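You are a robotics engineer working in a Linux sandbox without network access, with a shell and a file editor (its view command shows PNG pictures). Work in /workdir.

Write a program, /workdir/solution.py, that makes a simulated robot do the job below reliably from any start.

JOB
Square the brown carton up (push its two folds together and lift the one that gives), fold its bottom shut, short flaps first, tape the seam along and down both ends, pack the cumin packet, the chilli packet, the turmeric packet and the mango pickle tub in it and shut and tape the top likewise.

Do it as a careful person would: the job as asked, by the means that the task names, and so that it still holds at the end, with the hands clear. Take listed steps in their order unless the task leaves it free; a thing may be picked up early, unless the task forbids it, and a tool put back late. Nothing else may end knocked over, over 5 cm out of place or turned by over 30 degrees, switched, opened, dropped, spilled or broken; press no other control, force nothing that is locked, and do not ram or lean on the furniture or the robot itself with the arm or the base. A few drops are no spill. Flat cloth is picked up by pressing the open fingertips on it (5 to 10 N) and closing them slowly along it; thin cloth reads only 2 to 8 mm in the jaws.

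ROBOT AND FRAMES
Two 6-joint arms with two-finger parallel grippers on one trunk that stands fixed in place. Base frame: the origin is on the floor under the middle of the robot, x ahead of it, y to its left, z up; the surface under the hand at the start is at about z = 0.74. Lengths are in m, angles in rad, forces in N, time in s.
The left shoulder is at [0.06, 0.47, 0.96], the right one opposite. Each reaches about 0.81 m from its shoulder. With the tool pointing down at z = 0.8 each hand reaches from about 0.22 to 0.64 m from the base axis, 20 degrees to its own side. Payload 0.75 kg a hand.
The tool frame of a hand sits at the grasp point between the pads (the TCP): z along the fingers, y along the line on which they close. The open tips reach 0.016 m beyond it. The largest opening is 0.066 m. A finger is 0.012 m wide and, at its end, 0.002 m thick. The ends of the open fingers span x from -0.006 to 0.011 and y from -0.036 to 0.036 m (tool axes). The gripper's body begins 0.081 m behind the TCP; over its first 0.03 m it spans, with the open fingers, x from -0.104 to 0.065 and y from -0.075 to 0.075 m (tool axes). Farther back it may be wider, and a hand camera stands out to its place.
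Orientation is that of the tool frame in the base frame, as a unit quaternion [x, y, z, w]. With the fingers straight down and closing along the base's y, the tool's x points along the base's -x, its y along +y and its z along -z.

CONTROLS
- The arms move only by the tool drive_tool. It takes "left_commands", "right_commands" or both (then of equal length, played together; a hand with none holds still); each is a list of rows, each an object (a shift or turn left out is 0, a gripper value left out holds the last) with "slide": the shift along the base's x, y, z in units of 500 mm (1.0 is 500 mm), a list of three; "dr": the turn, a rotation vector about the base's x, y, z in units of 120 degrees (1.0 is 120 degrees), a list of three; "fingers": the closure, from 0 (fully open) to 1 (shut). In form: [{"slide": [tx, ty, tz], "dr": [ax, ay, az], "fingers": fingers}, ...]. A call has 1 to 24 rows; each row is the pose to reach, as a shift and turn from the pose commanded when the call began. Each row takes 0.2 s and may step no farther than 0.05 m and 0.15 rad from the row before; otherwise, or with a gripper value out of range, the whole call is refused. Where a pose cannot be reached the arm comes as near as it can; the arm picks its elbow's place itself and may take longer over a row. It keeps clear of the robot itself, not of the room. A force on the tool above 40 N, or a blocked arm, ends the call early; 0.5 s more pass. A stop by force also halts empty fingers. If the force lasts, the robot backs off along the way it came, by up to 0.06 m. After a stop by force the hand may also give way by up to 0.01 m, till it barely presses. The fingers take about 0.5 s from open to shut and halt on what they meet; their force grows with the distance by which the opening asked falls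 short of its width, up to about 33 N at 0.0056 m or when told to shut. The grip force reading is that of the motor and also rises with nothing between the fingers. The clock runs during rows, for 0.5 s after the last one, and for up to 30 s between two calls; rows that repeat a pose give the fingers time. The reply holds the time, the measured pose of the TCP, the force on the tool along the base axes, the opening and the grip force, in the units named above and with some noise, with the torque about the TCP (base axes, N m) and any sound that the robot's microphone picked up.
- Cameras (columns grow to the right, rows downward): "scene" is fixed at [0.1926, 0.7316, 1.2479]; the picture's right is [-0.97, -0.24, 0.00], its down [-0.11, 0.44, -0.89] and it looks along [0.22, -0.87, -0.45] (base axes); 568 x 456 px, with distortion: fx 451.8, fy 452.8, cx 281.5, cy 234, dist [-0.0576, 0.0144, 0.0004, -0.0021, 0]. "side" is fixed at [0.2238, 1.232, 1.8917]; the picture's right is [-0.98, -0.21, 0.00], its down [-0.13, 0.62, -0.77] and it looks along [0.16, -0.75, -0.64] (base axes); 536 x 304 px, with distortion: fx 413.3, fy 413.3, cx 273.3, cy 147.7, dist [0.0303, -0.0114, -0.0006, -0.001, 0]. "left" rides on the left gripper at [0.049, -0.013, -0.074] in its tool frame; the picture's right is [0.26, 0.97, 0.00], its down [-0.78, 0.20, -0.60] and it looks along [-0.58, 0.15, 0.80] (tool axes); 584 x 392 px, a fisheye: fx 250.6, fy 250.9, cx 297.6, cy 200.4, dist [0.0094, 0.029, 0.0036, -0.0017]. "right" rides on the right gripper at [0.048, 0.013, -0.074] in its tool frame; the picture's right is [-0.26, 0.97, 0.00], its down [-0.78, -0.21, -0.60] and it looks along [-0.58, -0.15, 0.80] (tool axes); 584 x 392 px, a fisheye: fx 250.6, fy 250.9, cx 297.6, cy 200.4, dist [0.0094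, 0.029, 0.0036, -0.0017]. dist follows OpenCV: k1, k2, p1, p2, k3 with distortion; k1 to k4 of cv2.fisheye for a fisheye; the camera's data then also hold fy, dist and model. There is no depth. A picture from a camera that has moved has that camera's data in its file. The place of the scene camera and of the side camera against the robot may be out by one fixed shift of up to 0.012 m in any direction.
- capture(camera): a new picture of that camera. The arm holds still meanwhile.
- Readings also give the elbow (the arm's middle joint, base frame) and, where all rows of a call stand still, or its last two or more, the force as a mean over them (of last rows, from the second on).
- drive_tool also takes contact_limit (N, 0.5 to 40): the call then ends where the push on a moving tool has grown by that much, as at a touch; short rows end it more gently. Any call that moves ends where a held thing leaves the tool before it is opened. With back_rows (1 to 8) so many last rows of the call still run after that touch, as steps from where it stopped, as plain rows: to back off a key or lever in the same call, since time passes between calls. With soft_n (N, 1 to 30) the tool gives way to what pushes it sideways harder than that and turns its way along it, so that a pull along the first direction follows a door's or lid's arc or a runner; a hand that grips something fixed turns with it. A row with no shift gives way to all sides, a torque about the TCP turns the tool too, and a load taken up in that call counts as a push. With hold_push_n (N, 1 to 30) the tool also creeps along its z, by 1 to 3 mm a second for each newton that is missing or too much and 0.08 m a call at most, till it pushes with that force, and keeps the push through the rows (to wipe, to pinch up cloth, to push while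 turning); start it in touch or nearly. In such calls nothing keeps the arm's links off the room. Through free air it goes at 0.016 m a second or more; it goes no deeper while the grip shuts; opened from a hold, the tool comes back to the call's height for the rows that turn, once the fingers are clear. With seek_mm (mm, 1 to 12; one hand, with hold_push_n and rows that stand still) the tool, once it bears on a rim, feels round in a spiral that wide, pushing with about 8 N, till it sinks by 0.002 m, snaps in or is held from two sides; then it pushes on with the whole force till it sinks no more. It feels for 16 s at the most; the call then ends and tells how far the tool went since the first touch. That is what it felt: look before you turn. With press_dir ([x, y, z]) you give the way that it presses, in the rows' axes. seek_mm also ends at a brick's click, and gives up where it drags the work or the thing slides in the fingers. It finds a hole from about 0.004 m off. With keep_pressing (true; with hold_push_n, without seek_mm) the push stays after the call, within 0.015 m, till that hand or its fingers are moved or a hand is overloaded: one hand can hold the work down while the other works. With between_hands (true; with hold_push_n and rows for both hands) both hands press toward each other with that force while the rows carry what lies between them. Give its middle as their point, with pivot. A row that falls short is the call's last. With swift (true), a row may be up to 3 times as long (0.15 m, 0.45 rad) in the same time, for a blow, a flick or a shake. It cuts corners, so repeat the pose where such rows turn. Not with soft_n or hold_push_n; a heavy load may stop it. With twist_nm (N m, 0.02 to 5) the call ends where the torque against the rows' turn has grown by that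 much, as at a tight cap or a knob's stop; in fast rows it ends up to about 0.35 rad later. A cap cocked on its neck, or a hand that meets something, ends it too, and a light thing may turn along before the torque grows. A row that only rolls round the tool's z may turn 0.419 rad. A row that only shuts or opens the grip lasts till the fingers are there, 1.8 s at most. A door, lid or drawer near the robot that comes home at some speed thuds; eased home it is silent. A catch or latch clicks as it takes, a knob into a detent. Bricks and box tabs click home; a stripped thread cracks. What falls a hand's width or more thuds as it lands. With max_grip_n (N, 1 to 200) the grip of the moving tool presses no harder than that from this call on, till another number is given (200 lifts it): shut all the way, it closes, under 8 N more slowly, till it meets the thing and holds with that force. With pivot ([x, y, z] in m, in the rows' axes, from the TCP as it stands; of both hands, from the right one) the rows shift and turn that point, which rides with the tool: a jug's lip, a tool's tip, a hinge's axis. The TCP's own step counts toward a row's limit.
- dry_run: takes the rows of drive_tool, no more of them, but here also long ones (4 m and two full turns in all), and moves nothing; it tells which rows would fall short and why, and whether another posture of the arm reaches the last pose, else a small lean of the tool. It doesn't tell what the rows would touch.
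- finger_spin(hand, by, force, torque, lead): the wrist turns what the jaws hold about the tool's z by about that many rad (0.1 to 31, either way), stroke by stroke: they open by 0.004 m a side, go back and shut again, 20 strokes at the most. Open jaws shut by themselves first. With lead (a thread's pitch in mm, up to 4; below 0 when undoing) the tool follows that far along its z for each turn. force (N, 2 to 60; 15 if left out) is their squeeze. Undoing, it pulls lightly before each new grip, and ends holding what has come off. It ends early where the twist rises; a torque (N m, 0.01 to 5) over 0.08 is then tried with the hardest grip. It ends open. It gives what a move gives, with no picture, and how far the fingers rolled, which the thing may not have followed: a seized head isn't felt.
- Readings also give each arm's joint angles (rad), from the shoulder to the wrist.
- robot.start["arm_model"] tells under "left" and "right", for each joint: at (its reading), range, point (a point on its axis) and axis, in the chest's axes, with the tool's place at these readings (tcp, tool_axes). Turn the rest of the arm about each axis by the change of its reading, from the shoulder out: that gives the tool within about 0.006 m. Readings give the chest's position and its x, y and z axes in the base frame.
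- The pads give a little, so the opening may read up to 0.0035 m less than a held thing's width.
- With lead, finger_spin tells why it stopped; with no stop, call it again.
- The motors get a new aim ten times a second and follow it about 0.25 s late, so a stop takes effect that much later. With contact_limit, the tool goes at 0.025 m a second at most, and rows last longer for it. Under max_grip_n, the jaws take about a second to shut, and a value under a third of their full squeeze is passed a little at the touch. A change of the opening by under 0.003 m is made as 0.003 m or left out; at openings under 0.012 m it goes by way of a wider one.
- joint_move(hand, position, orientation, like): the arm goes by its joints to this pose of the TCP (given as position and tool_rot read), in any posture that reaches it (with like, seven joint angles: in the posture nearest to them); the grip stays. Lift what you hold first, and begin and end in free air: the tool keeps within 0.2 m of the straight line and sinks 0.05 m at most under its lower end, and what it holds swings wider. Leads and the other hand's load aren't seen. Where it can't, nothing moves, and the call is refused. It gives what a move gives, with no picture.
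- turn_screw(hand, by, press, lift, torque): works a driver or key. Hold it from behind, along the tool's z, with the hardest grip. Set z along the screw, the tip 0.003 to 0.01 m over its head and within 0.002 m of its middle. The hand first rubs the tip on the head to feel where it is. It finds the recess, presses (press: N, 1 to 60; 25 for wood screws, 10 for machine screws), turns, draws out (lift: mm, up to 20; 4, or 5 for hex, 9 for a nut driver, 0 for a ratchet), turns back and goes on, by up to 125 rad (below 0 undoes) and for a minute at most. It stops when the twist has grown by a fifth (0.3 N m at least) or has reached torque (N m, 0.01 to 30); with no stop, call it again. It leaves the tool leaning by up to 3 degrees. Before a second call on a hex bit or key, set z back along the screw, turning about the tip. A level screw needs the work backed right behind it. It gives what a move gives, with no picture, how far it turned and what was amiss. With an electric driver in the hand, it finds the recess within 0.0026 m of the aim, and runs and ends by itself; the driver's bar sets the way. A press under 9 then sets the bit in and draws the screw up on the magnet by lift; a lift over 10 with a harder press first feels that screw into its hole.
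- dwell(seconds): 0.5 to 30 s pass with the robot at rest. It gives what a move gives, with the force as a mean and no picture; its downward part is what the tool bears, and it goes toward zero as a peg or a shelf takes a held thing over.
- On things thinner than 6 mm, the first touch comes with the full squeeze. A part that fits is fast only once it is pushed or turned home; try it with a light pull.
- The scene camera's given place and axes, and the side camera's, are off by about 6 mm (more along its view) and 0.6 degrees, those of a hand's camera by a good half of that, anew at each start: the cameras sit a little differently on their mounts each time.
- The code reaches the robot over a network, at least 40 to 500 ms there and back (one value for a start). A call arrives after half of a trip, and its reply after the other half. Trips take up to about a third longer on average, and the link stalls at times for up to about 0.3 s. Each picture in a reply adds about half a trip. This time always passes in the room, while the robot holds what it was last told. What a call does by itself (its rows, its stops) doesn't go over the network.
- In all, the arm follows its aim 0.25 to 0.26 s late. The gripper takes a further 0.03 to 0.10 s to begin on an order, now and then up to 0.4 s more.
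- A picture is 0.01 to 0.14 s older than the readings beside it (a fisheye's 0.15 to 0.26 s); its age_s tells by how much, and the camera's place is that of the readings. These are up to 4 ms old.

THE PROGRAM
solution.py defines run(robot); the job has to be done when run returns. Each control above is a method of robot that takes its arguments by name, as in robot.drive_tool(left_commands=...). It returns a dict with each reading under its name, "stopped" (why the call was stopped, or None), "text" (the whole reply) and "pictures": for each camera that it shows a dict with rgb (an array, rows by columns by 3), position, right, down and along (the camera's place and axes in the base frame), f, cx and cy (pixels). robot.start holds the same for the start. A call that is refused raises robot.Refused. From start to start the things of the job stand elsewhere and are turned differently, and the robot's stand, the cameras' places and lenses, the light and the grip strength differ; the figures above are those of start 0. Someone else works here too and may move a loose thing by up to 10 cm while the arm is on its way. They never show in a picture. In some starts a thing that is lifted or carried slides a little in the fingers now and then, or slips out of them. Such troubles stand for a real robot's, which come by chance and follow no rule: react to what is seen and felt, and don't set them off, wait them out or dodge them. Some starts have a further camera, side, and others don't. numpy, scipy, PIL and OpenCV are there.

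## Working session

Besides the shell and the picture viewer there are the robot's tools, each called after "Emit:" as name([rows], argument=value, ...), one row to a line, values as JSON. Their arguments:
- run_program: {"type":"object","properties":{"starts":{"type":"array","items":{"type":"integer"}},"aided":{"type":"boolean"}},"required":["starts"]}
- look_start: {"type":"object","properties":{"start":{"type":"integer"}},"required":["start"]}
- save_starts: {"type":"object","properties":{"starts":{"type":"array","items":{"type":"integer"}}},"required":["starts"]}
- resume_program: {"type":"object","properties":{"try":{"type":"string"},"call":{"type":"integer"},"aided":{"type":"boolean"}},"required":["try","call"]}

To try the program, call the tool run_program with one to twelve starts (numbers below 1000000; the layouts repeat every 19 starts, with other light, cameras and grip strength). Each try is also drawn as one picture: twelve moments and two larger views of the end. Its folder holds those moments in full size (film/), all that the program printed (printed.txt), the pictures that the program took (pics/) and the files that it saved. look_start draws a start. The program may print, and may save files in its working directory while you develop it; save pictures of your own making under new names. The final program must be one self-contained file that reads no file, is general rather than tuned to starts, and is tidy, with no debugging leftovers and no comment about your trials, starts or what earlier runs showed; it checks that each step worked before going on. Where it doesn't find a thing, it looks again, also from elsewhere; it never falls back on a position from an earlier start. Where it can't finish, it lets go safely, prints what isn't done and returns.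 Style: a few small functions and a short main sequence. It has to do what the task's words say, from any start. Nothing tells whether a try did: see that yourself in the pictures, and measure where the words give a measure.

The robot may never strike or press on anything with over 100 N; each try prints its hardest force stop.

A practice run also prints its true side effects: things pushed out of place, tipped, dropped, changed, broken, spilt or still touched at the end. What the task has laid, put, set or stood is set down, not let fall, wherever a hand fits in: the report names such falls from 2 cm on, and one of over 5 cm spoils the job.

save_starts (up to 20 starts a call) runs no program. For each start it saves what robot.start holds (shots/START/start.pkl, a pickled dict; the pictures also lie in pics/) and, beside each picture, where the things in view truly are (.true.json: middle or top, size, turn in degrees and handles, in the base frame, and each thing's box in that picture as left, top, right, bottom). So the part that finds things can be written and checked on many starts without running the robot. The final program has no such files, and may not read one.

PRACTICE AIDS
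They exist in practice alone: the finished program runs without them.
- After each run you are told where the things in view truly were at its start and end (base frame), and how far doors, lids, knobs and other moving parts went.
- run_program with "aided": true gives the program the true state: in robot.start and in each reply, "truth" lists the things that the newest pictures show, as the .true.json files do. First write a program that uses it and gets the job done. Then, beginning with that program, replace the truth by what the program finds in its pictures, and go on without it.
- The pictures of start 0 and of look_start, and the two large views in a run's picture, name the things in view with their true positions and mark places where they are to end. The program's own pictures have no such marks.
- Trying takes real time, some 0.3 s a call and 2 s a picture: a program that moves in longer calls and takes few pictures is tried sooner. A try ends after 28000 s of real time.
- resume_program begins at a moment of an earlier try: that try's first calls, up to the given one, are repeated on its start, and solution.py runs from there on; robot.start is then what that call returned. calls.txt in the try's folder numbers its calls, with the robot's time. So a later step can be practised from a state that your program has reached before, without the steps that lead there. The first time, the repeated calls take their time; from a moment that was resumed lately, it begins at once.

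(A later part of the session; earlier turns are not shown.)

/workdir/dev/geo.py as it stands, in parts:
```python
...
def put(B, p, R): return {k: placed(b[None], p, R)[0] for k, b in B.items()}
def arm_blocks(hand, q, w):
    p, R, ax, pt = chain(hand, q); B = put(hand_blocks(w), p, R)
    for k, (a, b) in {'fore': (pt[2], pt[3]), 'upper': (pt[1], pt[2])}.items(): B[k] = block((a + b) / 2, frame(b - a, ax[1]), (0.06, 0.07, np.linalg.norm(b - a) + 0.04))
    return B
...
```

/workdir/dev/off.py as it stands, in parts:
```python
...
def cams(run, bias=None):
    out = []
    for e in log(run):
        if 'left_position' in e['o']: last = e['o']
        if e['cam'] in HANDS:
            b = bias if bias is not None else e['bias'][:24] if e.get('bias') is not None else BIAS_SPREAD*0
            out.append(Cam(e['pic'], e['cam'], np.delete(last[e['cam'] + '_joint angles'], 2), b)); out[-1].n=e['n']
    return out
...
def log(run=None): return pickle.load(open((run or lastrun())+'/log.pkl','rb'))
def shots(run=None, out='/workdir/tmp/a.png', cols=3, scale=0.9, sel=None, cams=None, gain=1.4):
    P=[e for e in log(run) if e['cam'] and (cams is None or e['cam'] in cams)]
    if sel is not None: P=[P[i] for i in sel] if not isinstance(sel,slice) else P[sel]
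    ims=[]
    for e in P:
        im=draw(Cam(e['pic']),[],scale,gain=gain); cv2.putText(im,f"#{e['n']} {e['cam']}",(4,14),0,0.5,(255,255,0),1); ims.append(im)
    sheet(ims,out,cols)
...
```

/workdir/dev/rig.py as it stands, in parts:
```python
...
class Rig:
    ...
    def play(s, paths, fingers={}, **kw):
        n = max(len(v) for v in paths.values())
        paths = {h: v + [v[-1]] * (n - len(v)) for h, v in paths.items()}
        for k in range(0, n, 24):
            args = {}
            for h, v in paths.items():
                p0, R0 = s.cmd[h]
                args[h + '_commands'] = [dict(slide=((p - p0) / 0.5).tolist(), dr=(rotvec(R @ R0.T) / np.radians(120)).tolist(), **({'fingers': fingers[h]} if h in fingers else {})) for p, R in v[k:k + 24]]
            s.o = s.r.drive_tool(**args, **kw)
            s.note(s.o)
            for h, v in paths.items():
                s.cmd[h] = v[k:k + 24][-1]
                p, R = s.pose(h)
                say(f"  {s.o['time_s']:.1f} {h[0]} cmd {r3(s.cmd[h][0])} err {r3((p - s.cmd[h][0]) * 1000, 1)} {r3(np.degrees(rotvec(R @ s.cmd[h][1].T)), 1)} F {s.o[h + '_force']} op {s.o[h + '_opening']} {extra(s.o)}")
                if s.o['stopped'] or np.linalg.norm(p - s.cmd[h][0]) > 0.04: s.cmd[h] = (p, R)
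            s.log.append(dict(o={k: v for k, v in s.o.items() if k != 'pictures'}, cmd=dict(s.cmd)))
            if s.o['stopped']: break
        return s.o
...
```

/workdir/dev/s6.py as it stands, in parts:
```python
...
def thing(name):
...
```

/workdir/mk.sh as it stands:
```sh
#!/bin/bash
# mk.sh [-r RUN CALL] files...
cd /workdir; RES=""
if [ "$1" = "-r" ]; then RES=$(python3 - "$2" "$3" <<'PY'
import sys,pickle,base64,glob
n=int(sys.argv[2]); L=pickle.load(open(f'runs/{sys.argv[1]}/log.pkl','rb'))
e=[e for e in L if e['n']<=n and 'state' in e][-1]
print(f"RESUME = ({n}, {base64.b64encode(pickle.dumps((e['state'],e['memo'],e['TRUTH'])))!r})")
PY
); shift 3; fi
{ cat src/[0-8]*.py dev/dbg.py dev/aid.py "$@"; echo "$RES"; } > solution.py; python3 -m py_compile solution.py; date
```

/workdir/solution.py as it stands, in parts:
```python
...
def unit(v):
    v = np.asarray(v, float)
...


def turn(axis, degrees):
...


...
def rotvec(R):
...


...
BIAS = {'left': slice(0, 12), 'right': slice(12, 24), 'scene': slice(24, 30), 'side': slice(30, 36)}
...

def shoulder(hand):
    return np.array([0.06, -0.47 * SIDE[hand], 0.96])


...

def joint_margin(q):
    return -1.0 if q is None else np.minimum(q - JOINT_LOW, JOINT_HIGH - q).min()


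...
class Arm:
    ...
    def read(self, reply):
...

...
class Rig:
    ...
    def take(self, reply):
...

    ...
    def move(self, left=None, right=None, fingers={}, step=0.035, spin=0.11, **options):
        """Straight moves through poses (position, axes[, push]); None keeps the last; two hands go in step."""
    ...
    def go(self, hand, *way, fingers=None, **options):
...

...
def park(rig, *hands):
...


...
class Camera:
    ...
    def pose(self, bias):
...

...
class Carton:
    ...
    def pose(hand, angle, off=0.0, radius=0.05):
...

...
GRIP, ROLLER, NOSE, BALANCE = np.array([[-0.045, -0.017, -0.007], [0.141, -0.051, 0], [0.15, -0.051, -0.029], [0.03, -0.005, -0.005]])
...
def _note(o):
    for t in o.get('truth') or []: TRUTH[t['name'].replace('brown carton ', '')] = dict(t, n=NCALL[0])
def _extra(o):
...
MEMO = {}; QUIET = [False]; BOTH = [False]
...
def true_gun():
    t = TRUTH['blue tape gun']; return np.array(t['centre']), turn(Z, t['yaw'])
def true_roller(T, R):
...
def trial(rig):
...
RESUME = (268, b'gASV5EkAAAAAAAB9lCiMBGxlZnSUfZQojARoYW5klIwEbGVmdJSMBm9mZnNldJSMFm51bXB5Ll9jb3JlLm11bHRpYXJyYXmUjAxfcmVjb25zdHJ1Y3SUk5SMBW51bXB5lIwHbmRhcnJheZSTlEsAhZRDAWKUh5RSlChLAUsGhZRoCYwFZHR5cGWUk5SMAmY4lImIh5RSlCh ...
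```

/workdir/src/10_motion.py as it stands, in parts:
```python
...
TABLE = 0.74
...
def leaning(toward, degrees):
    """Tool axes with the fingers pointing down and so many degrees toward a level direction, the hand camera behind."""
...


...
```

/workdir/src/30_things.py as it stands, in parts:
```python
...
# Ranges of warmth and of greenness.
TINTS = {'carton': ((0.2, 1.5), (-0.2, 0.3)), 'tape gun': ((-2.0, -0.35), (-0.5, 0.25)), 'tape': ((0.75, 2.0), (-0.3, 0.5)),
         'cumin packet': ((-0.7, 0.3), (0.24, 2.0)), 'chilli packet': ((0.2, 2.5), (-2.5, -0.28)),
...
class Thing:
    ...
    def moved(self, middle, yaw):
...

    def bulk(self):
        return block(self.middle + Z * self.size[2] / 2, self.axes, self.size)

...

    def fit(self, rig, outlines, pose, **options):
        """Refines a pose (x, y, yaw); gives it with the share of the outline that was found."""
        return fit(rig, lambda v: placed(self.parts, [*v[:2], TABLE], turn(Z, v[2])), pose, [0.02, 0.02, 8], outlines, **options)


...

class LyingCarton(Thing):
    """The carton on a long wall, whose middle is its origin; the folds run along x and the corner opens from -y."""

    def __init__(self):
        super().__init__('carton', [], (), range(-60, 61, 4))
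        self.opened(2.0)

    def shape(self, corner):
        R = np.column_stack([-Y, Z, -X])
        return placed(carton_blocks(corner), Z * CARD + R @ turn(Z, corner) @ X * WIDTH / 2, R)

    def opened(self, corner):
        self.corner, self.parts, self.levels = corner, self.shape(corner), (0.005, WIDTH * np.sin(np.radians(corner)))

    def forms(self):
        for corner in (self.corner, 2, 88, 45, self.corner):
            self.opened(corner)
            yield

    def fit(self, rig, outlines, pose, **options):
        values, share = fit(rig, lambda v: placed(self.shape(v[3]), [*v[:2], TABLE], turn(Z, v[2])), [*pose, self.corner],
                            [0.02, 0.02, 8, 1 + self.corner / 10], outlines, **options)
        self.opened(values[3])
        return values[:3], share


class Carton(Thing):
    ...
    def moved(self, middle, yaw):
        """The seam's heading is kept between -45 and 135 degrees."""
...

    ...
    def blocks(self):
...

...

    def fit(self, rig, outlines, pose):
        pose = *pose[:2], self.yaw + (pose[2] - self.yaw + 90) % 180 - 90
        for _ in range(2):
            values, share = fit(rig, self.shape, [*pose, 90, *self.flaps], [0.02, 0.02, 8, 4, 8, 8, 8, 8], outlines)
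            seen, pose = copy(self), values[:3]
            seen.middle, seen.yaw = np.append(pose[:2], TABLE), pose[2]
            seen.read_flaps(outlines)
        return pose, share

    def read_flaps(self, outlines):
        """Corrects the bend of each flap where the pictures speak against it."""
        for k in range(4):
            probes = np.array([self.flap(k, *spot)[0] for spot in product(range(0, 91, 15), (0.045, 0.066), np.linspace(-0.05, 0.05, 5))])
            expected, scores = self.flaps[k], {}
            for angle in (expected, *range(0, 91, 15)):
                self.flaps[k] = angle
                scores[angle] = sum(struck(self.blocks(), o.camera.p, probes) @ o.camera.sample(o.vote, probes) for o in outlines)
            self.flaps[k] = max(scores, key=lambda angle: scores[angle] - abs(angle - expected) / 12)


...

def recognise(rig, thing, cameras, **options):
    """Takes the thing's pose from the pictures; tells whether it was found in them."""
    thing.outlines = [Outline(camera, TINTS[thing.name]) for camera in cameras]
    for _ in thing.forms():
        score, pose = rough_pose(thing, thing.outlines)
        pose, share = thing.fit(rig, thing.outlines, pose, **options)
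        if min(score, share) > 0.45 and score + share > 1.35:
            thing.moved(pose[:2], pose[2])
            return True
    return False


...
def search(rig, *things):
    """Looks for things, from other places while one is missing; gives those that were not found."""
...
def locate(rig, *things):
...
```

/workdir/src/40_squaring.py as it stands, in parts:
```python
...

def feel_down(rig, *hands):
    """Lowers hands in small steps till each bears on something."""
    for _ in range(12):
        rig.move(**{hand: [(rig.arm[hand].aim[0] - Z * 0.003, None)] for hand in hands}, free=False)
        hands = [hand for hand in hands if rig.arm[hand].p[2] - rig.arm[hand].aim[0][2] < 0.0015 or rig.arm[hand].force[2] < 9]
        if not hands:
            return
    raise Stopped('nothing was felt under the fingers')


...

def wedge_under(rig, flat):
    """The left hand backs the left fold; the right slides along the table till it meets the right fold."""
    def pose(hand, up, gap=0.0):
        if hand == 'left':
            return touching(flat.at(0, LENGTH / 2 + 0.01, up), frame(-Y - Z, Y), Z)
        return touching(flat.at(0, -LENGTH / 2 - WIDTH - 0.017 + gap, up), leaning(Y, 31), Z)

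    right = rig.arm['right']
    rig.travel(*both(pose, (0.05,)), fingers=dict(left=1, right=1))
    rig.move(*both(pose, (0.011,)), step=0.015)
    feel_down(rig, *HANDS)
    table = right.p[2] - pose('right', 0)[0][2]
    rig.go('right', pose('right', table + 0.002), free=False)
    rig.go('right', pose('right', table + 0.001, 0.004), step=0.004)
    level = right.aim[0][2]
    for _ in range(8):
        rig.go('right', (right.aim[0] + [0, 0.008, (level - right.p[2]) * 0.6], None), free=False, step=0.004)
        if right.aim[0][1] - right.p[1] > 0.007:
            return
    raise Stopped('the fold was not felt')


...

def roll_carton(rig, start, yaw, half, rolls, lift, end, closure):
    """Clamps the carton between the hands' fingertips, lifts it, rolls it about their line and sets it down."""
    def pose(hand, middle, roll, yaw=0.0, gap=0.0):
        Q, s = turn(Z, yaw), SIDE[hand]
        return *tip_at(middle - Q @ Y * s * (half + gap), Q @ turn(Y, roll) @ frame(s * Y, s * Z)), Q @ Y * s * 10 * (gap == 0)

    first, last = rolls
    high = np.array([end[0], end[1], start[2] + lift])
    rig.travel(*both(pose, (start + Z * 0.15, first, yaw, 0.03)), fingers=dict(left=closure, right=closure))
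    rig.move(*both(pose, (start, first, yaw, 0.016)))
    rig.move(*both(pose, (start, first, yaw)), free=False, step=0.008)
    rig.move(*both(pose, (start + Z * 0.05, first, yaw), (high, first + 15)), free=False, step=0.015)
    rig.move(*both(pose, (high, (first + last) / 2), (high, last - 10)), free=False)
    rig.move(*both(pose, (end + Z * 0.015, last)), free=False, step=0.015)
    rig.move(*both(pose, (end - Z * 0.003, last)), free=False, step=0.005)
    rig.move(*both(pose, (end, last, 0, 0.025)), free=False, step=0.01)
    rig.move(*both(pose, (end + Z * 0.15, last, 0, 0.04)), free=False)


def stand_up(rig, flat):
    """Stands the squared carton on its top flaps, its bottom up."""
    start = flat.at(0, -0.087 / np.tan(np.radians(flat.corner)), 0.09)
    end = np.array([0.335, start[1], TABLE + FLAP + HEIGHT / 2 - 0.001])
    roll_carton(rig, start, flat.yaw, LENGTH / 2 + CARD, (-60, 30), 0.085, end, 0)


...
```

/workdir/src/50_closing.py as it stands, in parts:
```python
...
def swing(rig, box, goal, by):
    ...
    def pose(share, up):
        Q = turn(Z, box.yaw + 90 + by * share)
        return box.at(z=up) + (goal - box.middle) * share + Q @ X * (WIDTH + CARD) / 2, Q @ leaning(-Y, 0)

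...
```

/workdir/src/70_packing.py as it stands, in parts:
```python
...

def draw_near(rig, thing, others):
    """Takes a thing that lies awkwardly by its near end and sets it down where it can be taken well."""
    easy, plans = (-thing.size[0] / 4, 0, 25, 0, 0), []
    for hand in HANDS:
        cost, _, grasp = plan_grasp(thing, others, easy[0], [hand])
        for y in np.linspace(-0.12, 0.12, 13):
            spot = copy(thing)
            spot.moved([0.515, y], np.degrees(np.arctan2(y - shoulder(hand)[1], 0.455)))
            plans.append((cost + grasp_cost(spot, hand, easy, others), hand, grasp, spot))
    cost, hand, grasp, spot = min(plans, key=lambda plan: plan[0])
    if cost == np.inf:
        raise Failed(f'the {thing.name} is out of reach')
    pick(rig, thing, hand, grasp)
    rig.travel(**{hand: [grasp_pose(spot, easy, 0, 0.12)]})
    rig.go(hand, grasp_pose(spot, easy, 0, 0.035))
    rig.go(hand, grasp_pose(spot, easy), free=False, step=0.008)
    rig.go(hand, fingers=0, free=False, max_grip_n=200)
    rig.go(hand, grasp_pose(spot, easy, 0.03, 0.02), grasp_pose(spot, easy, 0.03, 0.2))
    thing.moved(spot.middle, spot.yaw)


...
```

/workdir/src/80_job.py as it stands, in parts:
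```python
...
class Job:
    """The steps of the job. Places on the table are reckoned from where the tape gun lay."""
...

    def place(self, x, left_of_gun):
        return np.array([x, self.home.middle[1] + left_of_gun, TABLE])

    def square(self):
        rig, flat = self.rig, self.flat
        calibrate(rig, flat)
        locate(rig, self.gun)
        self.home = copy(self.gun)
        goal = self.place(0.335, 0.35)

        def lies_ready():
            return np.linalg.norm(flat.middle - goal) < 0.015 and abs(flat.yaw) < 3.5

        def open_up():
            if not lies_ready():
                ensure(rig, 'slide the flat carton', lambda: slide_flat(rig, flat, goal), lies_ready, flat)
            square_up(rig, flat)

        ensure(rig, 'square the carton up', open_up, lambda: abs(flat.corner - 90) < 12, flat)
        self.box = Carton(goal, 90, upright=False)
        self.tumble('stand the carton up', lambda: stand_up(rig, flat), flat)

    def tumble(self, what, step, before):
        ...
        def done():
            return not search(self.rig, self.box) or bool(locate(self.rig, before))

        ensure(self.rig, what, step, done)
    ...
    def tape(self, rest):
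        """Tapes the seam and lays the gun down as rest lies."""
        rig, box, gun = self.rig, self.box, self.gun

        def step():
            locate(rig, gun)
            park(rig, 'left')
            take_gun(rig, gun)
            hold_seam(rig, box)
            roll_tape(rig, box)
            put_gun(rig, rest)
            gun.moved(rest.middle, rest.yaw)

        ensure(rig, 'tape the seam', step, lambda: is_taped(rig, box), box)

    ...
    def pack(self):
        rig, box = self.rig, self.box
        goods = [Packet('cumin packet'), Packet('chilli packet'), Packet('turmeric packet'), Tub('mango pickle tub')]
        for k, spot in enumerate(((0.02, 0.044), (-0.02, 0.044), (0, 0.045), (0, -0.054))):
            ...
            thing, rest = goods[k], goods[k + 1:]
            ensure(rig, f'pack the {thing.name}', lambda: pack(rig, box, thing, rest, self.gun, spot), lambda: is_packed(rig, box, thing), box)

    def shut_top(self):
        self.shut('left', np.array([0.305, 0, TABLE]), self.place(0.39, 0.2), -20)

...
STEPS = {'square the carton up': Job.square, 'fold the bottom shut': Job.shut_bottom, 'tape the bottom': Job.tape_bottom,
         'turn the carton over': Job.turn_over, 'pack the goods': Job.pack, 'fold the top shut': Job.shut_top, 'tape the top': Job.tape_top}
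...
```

```bash
cd /workdir; python3 - <<'E'
s=open('src/30_things.py').read()
a=s.index("    def fit(self, rig, outlines, pose):\n        pose = *pose"); b=s.index("        for k in range(4):\n            probes")
s=s[:a]+'''    def fit(self, rig, outlines, pose):
        yaw = self.yaw + (pose[2] - self.yaw + 90) % 180 - 90
        return fit(rig, self.shape, [*pose[:2], yaw, 90, *self.flaps], [0.02, 0.02, 8, 4, 8, 8, 8, 8], outlines)

    def found(self, pose, outlines):
        """Also corrects the bend of each flap where the pictures speak against it."""
        super().found(pose, outlines)
'''+s[b:]
s=s.replace('''    def bulk(self):''','''    def found(self, pose, outlines):
        self.moved(pose[:2], pose[2])

    def bulk(self):''')
s=s.replace("thing.outlines = [","outlines = [").replace("thing.outlines","outlines").replace("            thing.moved(pose[:2], pose[2])\n            return True","            thing.found(pose, outlines)\n            return True")
open('src/30_things.py','w').write(s)
s=open('src/80_job.py').read()
s=s.replace('''            return not search(self.rig, self.box) or bool(locate(self.rig, before))
''','''            if not search(self.rig, self.box):
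                return True
            locate(self.rig, before)
''')
open('src/80_job.py','w').write(s)
E
cat > dev/dbg.py <<'E'
# ---- development logging (never part of the final program)
import pickle, traceback, sys, base64
def say(*a):
    with open('say.txt', 'a') as f: print(*a, file=f)
def note(*a):
    say(*a)
    with open("note.txt", "a") as f: print(f'#{NCALL[0]}', *a, file=f)
def r3(x, n=3): return np.round(np.asarray(x, float), n).tolist()
def ri(x): return str(np.int32(np.round(x)).tolist()).replace(' ', '')
RIG = []; JOB = []; LOG = []; TRUTH = {}; NCALL = [0]; MEMO = {}
def _note(o):
    for t in o.get('truth') or []: TRUTH[t['name'].replace('brown carton ', '')] = dict(t, n=NCALL[0])
def flaps(): return ' '.join(f"{''.join(w[0] for w in k.split()[:2])}={v['now']:.0f}" for k, v in sorted(TRUTH.items()) if 'now' in v and v['n'] >= NCALL[0] - 1 and abs(v['now']) > 3.5 and abs(v['now'] - 90) > 3.5 and k not in ('back wall', 'right wall'))
def tline():
    c = TRUTH.get('brown carton')
    return f"C{ri(np.array(c['centre']) * 1000)} {c['yaw']:.0f} {c.get('tilt')} " + flaps() if c else ''
class Spy:
    def __init__(s, robot): s.r = robot; s.start = robot.start; s.Refused = robot.Refused; _note(robot.start)
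    def __getattr__(s, name):
        def call(**kw):
            o = getattr(s.r, name)(**kw); NCALL[0] += 1; _note(o)
            LOG.append(dict(n=NCALL[0], name=name, kw=kw, o={k: v for k, v in o.items() if k not in ('pictures', 'truth')}, pic=(o.get('pictures') or {}).get(kw.get('camera')), cam=kw.get('camera'), bias=RIG[0].bias, TRUTH=dict(TRUTH)))
            return o
        return call
_follow = Rig.follow
def _logged(s, paths, fingers={}, free=True, **options):
    aims = {h: v[-1] for h, v in paths.items()}; n0 = len(s.heard); fr = sys._getframe(1)
    while fr.f_code.co_name in ('move', 'go', 'travel', 'roll', 'f2'): fr = fr.f_back
    try: _follow(s, paths, fingers, free, **options)
    finally:
        line = f"#{NCALL[0]} {s.reply['time_s']:.0f}s {fr.f_code.co_name}"
        for h, (p, R, *_) in aims.items():
            a = s.arm[h]; line += f" {h[0].upper()}{ri(p * 1000)} e{ri((a.p - p) * 1000)} {np.degrees(np.linalg.norm(rotvec(a.R @ R.T))):.0f}d F{ri(a.force)} o{a.opening*1000:.0f}"
        _state(s); say(line, tline(), s.heard[n0:], s.reply['stopped'] or '')
        if s.heard[n0:] or s.reply['stopped']: note(fr.f_code.co_name, s.heard[n0:], s.reply['stopped'] or '')
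Rig.follow = _logged
def _state(rig):
    if not LOG: return
    LOG[-1]['state'] = {h: dict(a.__dict__) for h, a in rig.arm.items()}; MEMO['bias'] = rig.bias, rig.certainty
    MEMO['job'] = {k: (type(v).__name__, v.__dict__) for k, v in JOB[0].__dict__.items() if isinstance(v, Thing)}
    LOG[-1]['memo'] = pickle.dumps(MEMO)
def true_pose(th):
    get = lambda k: TRUTH[k] if k in TRUTH and TRUTH[k]['n'] >= NCALL[0] - 1 else None
    if isinstance(th, LyingCarton):
        t = get('brown carton'); return t and [*t['centre'][:2], t['yaw'] + 90]
    if isinstance(th, Carton):
        f, b, t = get('brown carton'), get('back wall'), get('inside')
        if f and b: return [*(np.array(f['centre']) + b['centre'])[:2] / 2, f['yaw']]
        return t and [*t['top'][:2], t['yaw']]
    t = get('blue tape gun' if th.name == 'tape gun' else th.name)
    return t and [*t['centre'][:2], t['yaw'] + 90 * ('packet' in th.name)]
SC = []; _rough, _fit, _rec = rough_pose, fit, recognise
def rough_pose(*a): o = _rough(*a); SC.append(o[0]); return o
def fit(*a, **k):
    o = _fit(*a, **k); SC.append(o[1])
    if k.get('learn'): note('calibrated', r3(o[0]), r3(o[1], 2), *[ri(RIG[0].bias[BIAS[h]] * np.repeat([1000, 57.3, 57.3, 57.3], 3)) for h in HANDS])
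    return o
def recognise(rig, th, cams, **k):
    SC.clear(); m0, y0 = th.middle, th.yaw; ok = _rec(rig, th, cams, **k); t = true_pose(th); _state(rig)
    note(th.name.split()[0], 'ok' if ok else 'NOT FOUND', r3(SC, 2), ri([*th.middle[:2] * 1000, th.yaw]), 'vs expected', ri([*(th.middle - m0)[:2] * 1000, (th.yaw - y0 + 90) % 180 - 90]),
         'err ' + ri([*(th.middle[:2] - t[:2]) * 1000, (th.yaw - t[2] + 90) % 180 - 90]) if t else '', ri(th.flaps) if hasattr(th, 'flaps') else '', ri(th.corner) if hasattr(th, 'corner') else '', flaps() if th.name == 'carton' else '')
    return ok
def _wrap(name):
    f = globals()[name]
    def g(*a, **k): o = f(*a, **k); note(name, o); return o
    globals()[name] = g
for _n in ('is_packed', 'is_taped', 'plan_grasp'): _wrap(_n)
def steps(job, first=0, last=99):
    for k, (name, step) in enumerate(STEPS.items()):
        if first <= k <= last: note('=====', k, name, f"{job.rig.reply['time_s']:.0f}s"); step(job); dump()
    if last == 99: park(job.rig, *HANDS); note('===== END', f"{job.rig.reply['time_s']:.0f}s")
def dump(): pickle.dump(LOG, open('log.pkl', 'wb'))
def run(robot):
    if 'RESUME' in globals(): NCALL[0] = RESUME[0]
    rig = Rig(Spy(robot)); RIG.append(rig); job = Job(rig); JOB.append(job)
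    if 'RESUME' in globals():
        st, memo, truth = pickle.loads(base64.b64decode(RESUME[1]))
        MEMO.update(pickle.loads(memo))
        for k, v in truth.items(): TRUTH.setdefault(k, v)
        for h, d in st.items(): rig.arm[h].__dict__.update(d)
        rig.bias, rig.certainty = MEMO['bias']
        for k, (cls, d) in MEMO['job'].items(): o = object.__new__(globals()[cls]); o.__dict__.update(d); setattr(job, k, o)
        if 'left_position' in robot.start: rig.take(robot.start)
    try: trial(job)
    except Exception: note(traceback.format_exc()[-900:]); print(traceback.format_exc()[-300:])
    dump()
E
cat > dev/aid.py <<'E'
def true_roller(T, R):
    t = T['blue tape gun']; c, h = np.array(t['centre']), np.array(t['handles'][0])
    d = unit(c - h); gy = -unit(R[:, 1] - d * (d @ R[:, 1])); gz = np.cross(d, gy)
    G = turn(gz, -np.degrees(np.arctan2(0.017, 0.094))) @ np.column_stack([d, gy, gz])
    return c + G @ ROLLER, G
E
echo 'def trial(job): steps(job)' > dev/full.py
cat > dev/fake.py <<'E'
# offline dry run of solution.py on a layout, with perfect perception: checks joints and clearances.  fake.py START [v]
import sys, pickle, os, glob, json, numpy as np
os.chdir('/workdir/tmp')
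src = open('/workdir/solution.py').read(); G = {}; exec(compile(src, 'solution.py', 'exec'), G)
from scipy.spatial.transform import Rotation
HANDS = G['HANDS']; exec(open('/workdir/dev/geo.py').read(), G); W = {h: 0.066 for h in HANDS}
S = int(sys.argv[1]); T = {}
for f in glob.glob(f'/workdir/shots/{S}/pics/*.true.json'): T.update({t['name'].replace('brown carton ', ''): t for t in json.load(open(f))['things']})
T.setdefault('blue tape gun', dict(centre=[0.43, {7: -0.164, 8: -0.3, 13: -0.24, 14: -0.27, 17: -0.29}.get(S), 0.769], yaw=0))
class Fake:
    Refused = ValueError
    def __init__(s, start): s.start = start; s.o = dict(start); s.o.pop('truth', None); s.rig = None; s.pics = 0
    def out(s):
        for h, a in s.rig.arm.items():
            s.o[h + '_joint angles'] = np.insert(a.q, 2, 0)
            s.o[h + '_opening'] = {'pick': 0.05, 'take_gun': 0.02}.get(WHO[0], W[h])
        return dict(s.o, stopped=None, text='')
    def drive_tool(s, **k): s.o['time_s'] += 0.8 + 0.2 * len(k.get('left_commands') or k.get('right_commands')); return s.out()
    def dwell(s, seconds): s.o['time_s'] += seconds; return s.out()
    def capture(s, camera): s.pics += 1; s.o['time_s'] += 0.6; return dict(s.out(), pictures=s.start['pictures'])
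F = Fake(pickle.load(open(f'/workdir/shots/{S}/start.pkl', 'rb'))); WHO = ['']
Rig, Arm = G['Rig'], G['Arm']; init = Rig.__init__; GOODS = {}
def ini(s, r): init(s, r); F.rig = s
Rig.__init__ = ini; Rig.look = lambda s, h: F.capture(h) and None
def rec(rig, th, cams, **k):
    if not hasattr(th, 'known') and not isinstance(th, G['Carton']):
        th.known = 1
        if isinstance(th, G['LyingCarton']): t = T['inside']; y = t['yaw'] + 90; th.moved(np.array(t['top']) + G['turn'](G['Z'], y) @ G['X'] * 0.0447, y)
        else: t = T['blue tape gun' if th.name == 'tape gun' else th.name]; th.moved(np.array(t['centre']), t['yaw'] + 90 * ('packet' in th.name))
    return True
G['recognise'] = rec; G['Outline'] = lambda *a: None; G['LyingCarton'].fit = lambda s, rig, o, pose, **k: (pose, 1)
def via(name):
    f = G[name]
    def g(*a):
        try: f(*a)
        except (AttributeError, G['Stopped']): pass
        return True
    G[name] = g
for n in ('is_packed', 'is_taped'): via(n)
def feel(rig, *hands): rig.move(**{h: [(rig.arm[h].aim[0] - G['Z'] * 0.011, None)] for h in hands}, free=False)
G['feel_down'] = feel
wu = G['wedge_under']
def wedge(rig, flat):
    try: wu(rig, flat)
    except G['Stopped']: rig.go('right', (rig.arm['right'].p - G['Y'] * 0.05, None))
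G['wedge_under'] = wedge
Q = {h: [] for h in HANDS}; cmd = Arm.command
def c2(s, *a):
    q0 = s.q; o = cmd(s, *a); Q[s.hand].append((s.q, np.abs(s.q - q0).max())); return o
Arm.command = c2
fol = Rig.follow
def f2(s, paths, *a, **k):
    fr = sys._getframe(1)
    while fr.f_code.co_name in ('move', 'go', 'travel', 'roll'): fr = fr.f_back
    WHO[0] = fr.f_code.co_name
    for h in Q: Q[h].clear()
    q0 = {h: s.arm[h].q for h in HANDS}
    for h, f in (a[0] if a else k.get('fingers', {})).items(): W[h] = 0.066 * (1 - np.min(f))
    fol(s, paths, *a, **k); line = f"#{G['NCALL'][0]} {F.o['time_s']:.0f}s"; bad = False
    for h in paths:
        q = np.array([x[0] for x in Q[h]]); m = min(G['joint_margin'](x) for x in q); d = max(x[1] for x in Q[h])
        b = q[:, 4].min(); w = max(np.linalg.norm(G['chain'](h, x)[3][3] - G['shoulder'](h)) for x in q)
        if m < 0.1 or d > 0.3 or b < 0.2 or w > 0.59 or len(sys.argv) > 2:
            line += f" {h[0]} m{m:.2f} d{d:.2f} b{b:.2f} w{w:.3f} {np.round(q[-1], 1).tolist()}".replace(', ', ','); bad = True
    worst = {}; job = G['JOB'][0]; OB = {}
    if job.home is not None and s.arm['right'].weight == 0 and WHO[0] not in ('take_gun', 'put_gun'): OB.update(G['put'](G['GUNB'], job.gun.middle + [0, 0, 0.029], job.gun.axes))
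    if job.box is not None and WHO[0] in ('survey', 'park', 'take_gun', 'put_gun', 'is_packed', 'is_taped', 'pick', 'draw_near') or job.box is not None and sys._getframe(1).f_code.co_name == 'travel' and WHO[0] != 'roll_carton':
        OB.update({f'box{i}': b for i, b in enumerate(job.box.blocks())})
    for i in range(0, max(len(v) for v in Q.values()), 2):
        B = {}
        for h in HANDS:
            q = Q[h][i][0] if Q[h] else q0[h]; B[h] = G['arm_blocks'](h, q, W[h])
            if h == 'right' and s.arm[h].weight > 3:
                p, R = G['chain'](h, q)[:2]; Rg = R @ G['HOLD'].T; B[h].update(G['put'](G['GUNB'], p - Rg @ G['GRIP'], Rg))
        cand = {'LR': G['bdist'](B['left'], B['right'])}
        for h in paths:
            own = {k: v for k, v in B[h].items() if k != 'upper'}
            cand[h[0]] = G['bdist']({k: v for k, v in own.items() if k[:2] not in ('f0', 'f1', 'pl', 'ro')}, G['ROOM'])
            if OB: cand[h[0] + 'o'] = G['bdist'](own, OB)
        for kk, v in cand.items(): worst[kk] = min(worst.get(kk, v), v)
    for kk, v in worst.items():
        if v[0] < (0.025 if kk == 'LR' else 0.012): line += f" [{kk} {v[0]*1000:.0f} {v[1]}/{v[2]}]"; bad = True
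    if bad: print(WHO[0], line, flush=True)
Rig.follow = f2; G['say'] = lambda *a: None; G['note'] = lambda *a: print(*a) if 'Traceback' in str(a[0]) or 'File' in str(a[0]) or '==' in str(a[0]) else None; G['dump'] = lambda: 0
G['run'](F); print('end', F.o['time_s'], 'calls', G['NCALL'][0], 'pics', F.pics)
E
./mk.sh dev/full.py; time python3 dev/fake.py 4
```

```text
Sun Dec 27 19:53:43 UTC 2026
===== 0 square the carton up 0s
wedge_under #22 75s [ro 9 fish/handle]
feel #23 76s [l 7 f2+/table] [ro -2 fish/handle]
wedge_under #24 77s [ro 0 fish/handle]
wedge_under #25 78s [ro -0 fish/handle]
wedge_under #26 79s [ro -1 fish/handle]
wedge_under #27 80s [ro -1 fish/handle]
wedge_under #28 82s [ro 3 fish/handle]
wedge_under #29 83s [ro 9 fish/handle]
square_up #35 90s [l 7 f2+/table] [ro -1 fish/handle]
square_up #36 92s [l 7 f2+/table] [ro 6 fish/handle]
square_up #37 93s [l 7 f2+/table]
square_up #38 95s [l 7 f2+/table]
square_up #39 97s [l 7 f2+/table]
square_up #40 99s [l 7 f2+/table]
square_up #41 100s [l 7 f2+/table]
roll_carton #51 126s [ro -0 motor/handle]
roll_carton #52 128s [ro -0 motor/handle]
===== 1 fold the bottom shut 143s
===== 2 tape the bottom 254s
===== 3 turn the carton over 358s
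roll_carton #145 385s [l 10 body/table] [r 10 body/table] [ro 10 motor/handle]
===== 4 pack the goods 395s
swing #155 411s l m0.11 d0.16 b1.67 w0.605 [1.0,1.0,0.3,-0.0,1.8,-0.6]
survey #156 415s l m0.21 d0.15 b1.24 w0.602 [1.2,-0.2,1.7,-0.1,1.2,0.2]
place #232 574s r m0.32 d0.14 b1.06 w0.593 [1.1,0.7,0.6,0.1,1.9,-2.0]
===== 5 fold the top shut 592s
swing #266 670s l m0.24 d0.12 b1.28 w0.598 [0.9,1.0,0.5,-0.0,1.6,0.6]
swing #267 671s l m0.24 d0.00 b1.65 w0.598 [0.9,1.0,0.5,-0.0,1.6,0.6]
me_s']:.0f}s"; bad = False
    ~~~^^^^^^^^^^^^^^^^^^^
  File "solution.py", line 1369, in _logged
    try: _follow(s, paths, fingers, free, **options)
         ~~~~~~~^^^^^^^^^^^^^^^^^^^^^^^^^^^^^^^^^^^^
  File "solution.py", line 259, in follow
    count = max(self.arm[hand].rows_to(*path[k][:2]) for hand, path in paths.items())
  File "solution.py", line 259, in <genexpr>
    count = max(self.arm[hand].rows_to(*path[k][:2]) for hand, path in paths.items())
                ~~~~~~~~~~~~~~~~~~~~~~^^^^^^^^^^^^^^
  File "solution.py", line 197, in rows_to
    return int(np.clip(np.ceil((np.abs(self.solve(p, R, self.q) - self.q) / JOINT_STEP).max() / 1.5), 1, 8))
                                       ~~~~~~~~~~^^^^^^^^^^^^^^
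  File "solution.py", line 192, in solve
    raise Failed(f'the {self.hand} hand cannot reach {np.round(p, 3)}')
Failed: the left hand cannot reach [0.416 0.01  0.932]

lf.solve(p, R, self.q) - self.q) / JOINT_STEP).max() / 1.5), 1, 8))
                                       ~~~~~~~~~~^^^^^^^^^^^^^^
  File "solution.py", line 192, in solve
    raise Failed(f'the {self.hand} hand cannot reach {np.round(p, 3)}')
Failed: the left hand cannot reach [0.416 0.01  0.932]

end 671.0000000000013 calls 267 pics 73
real	0m18.371s
user	0m18.262s
sys	0m0.116s
```

```bash
cd /workdir; python3 - <<'E'
s=open('src/80_job.py').read()
s=s.replace('''    def place(self, x, left_of_gun):
        return np.array([x, self.home.middle[1] + left_of_gun, TABLE])
''','''    def place(self, x, left_of_gun, y=0.0):
        """A place on the table at x and y, or farther left to keep its distance from the gun."""
        return np.array([x, max(self.home.middle[1] + left_of_gun, y), TABLE])
''')
s=s.replace("self.place(0.335, 0.35)","self.place(0.335, 0.355)").replace("self.place(0.39, 0.2)","self.place(0.39, 0.21, 0.04)")
open('src/80_job.py','w').write(s)
s=open('src/50_closing.py').read()
s=s.replace("Q @ leaning(-Y, 0)","Q @ leaning(-Y, 10)")
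open('src/50_closing.py','w').write(s)
s=open('src/40_squaring.py').read()
s=s.replace("np.radians(flat.corner)), 0.09)","np.radians(flat.corner)), 0.094)")
open('src/40_squaring.py','w').write(s)
E
./mk.sh dev/full.py; for s in 4 7 ; do python3 dev/fake.py $s > tmp/f$s.txt & done; wait; for s in 4 7; do echo START $s; grep -v -E 'f2\+/table\]$|wedge_under|====' tmp/f$s.txt; done; python3 - <<'E'
exec(open('/workdir/dev/off.py').read())
print([(s,truth(s).get('blue tape gun',{}).get('centre')) for s in range(19)])
E
```

```text
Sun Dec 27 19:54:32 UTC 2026
START 4
feel #23 76s [l 7 f2+/table] [ro -2 fish/handle]
square_up #35 90s [l 7 f2+/table] [ro 2 fish/handle]
square_up #36 92s [l 7 f2+/table] [ro 7 fish/handle]
roll_carton #51 126s [ro 4 motor/handle]
roll_carton #52 128s [ro 4 motor/handle]
roll_carton #145 384s [l 10 body/table] [r 10 body/table] [ro 10 motor/handle]
place #232 572s r m0.32 d0.14 b1.06 w0.593 [1.1,0.7,0.6,0.1,1.9,-2.0]
end 812.6000000000015 calls 317 pics 84
START 7
feel #23 79s [l 7 f2+/table] [ro -2 fish/handle]
square_up #35 93s [l 7 f2+/table] [ro 8 fish/handle]
square_up #36 94s [l 7 f2+/table] [ro 12 fish/handle]
roll_carton #51 129s [ro 4 motor/handle]
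roll_carton #52 130s [ro 7 motor/handle]
roll_carton #57 140s [ro 11 d405/roll]
roll_carton #144 383s [ro 11 fore/handle]
roll_carton #145 385s [l 10 body/table] [r 10 body/table] [ro 7 fore/handle]
place #246 603s r m0.32 d0.14 b1.14 w0.593 [1.1,0.7,0.6,0.1,1.9,-2.0]
end 841.0000000000015 calls 331 pics 87
[(0, [0.434, -0.271, 0.769]), (1, [0.419, -0.267, 0.769]), (2, [0.419, -0.217, 0.769]), (3, [0.421, -0.26, 0.769]), (4, [0.453, -0.262, 0.769]), (5, [0.415, -0.273, 0.769]), (6, [0.464, -0.166, 0.769]), (7, None), (8, None), (9, [0.413, -0.257, 0.769]), (10, [0.414, -0.259, 0.769]), (11, [0.419, -0.267, 0.769]), (12, [0.423, -0.269, 0.769]), (13, None), (14, None), (15, [0.419, -0.267, 0.769]), (16, [0.43, -0.256, 0.769]), (17, None), (18, [0.419, -0.317, 0.769])]
```

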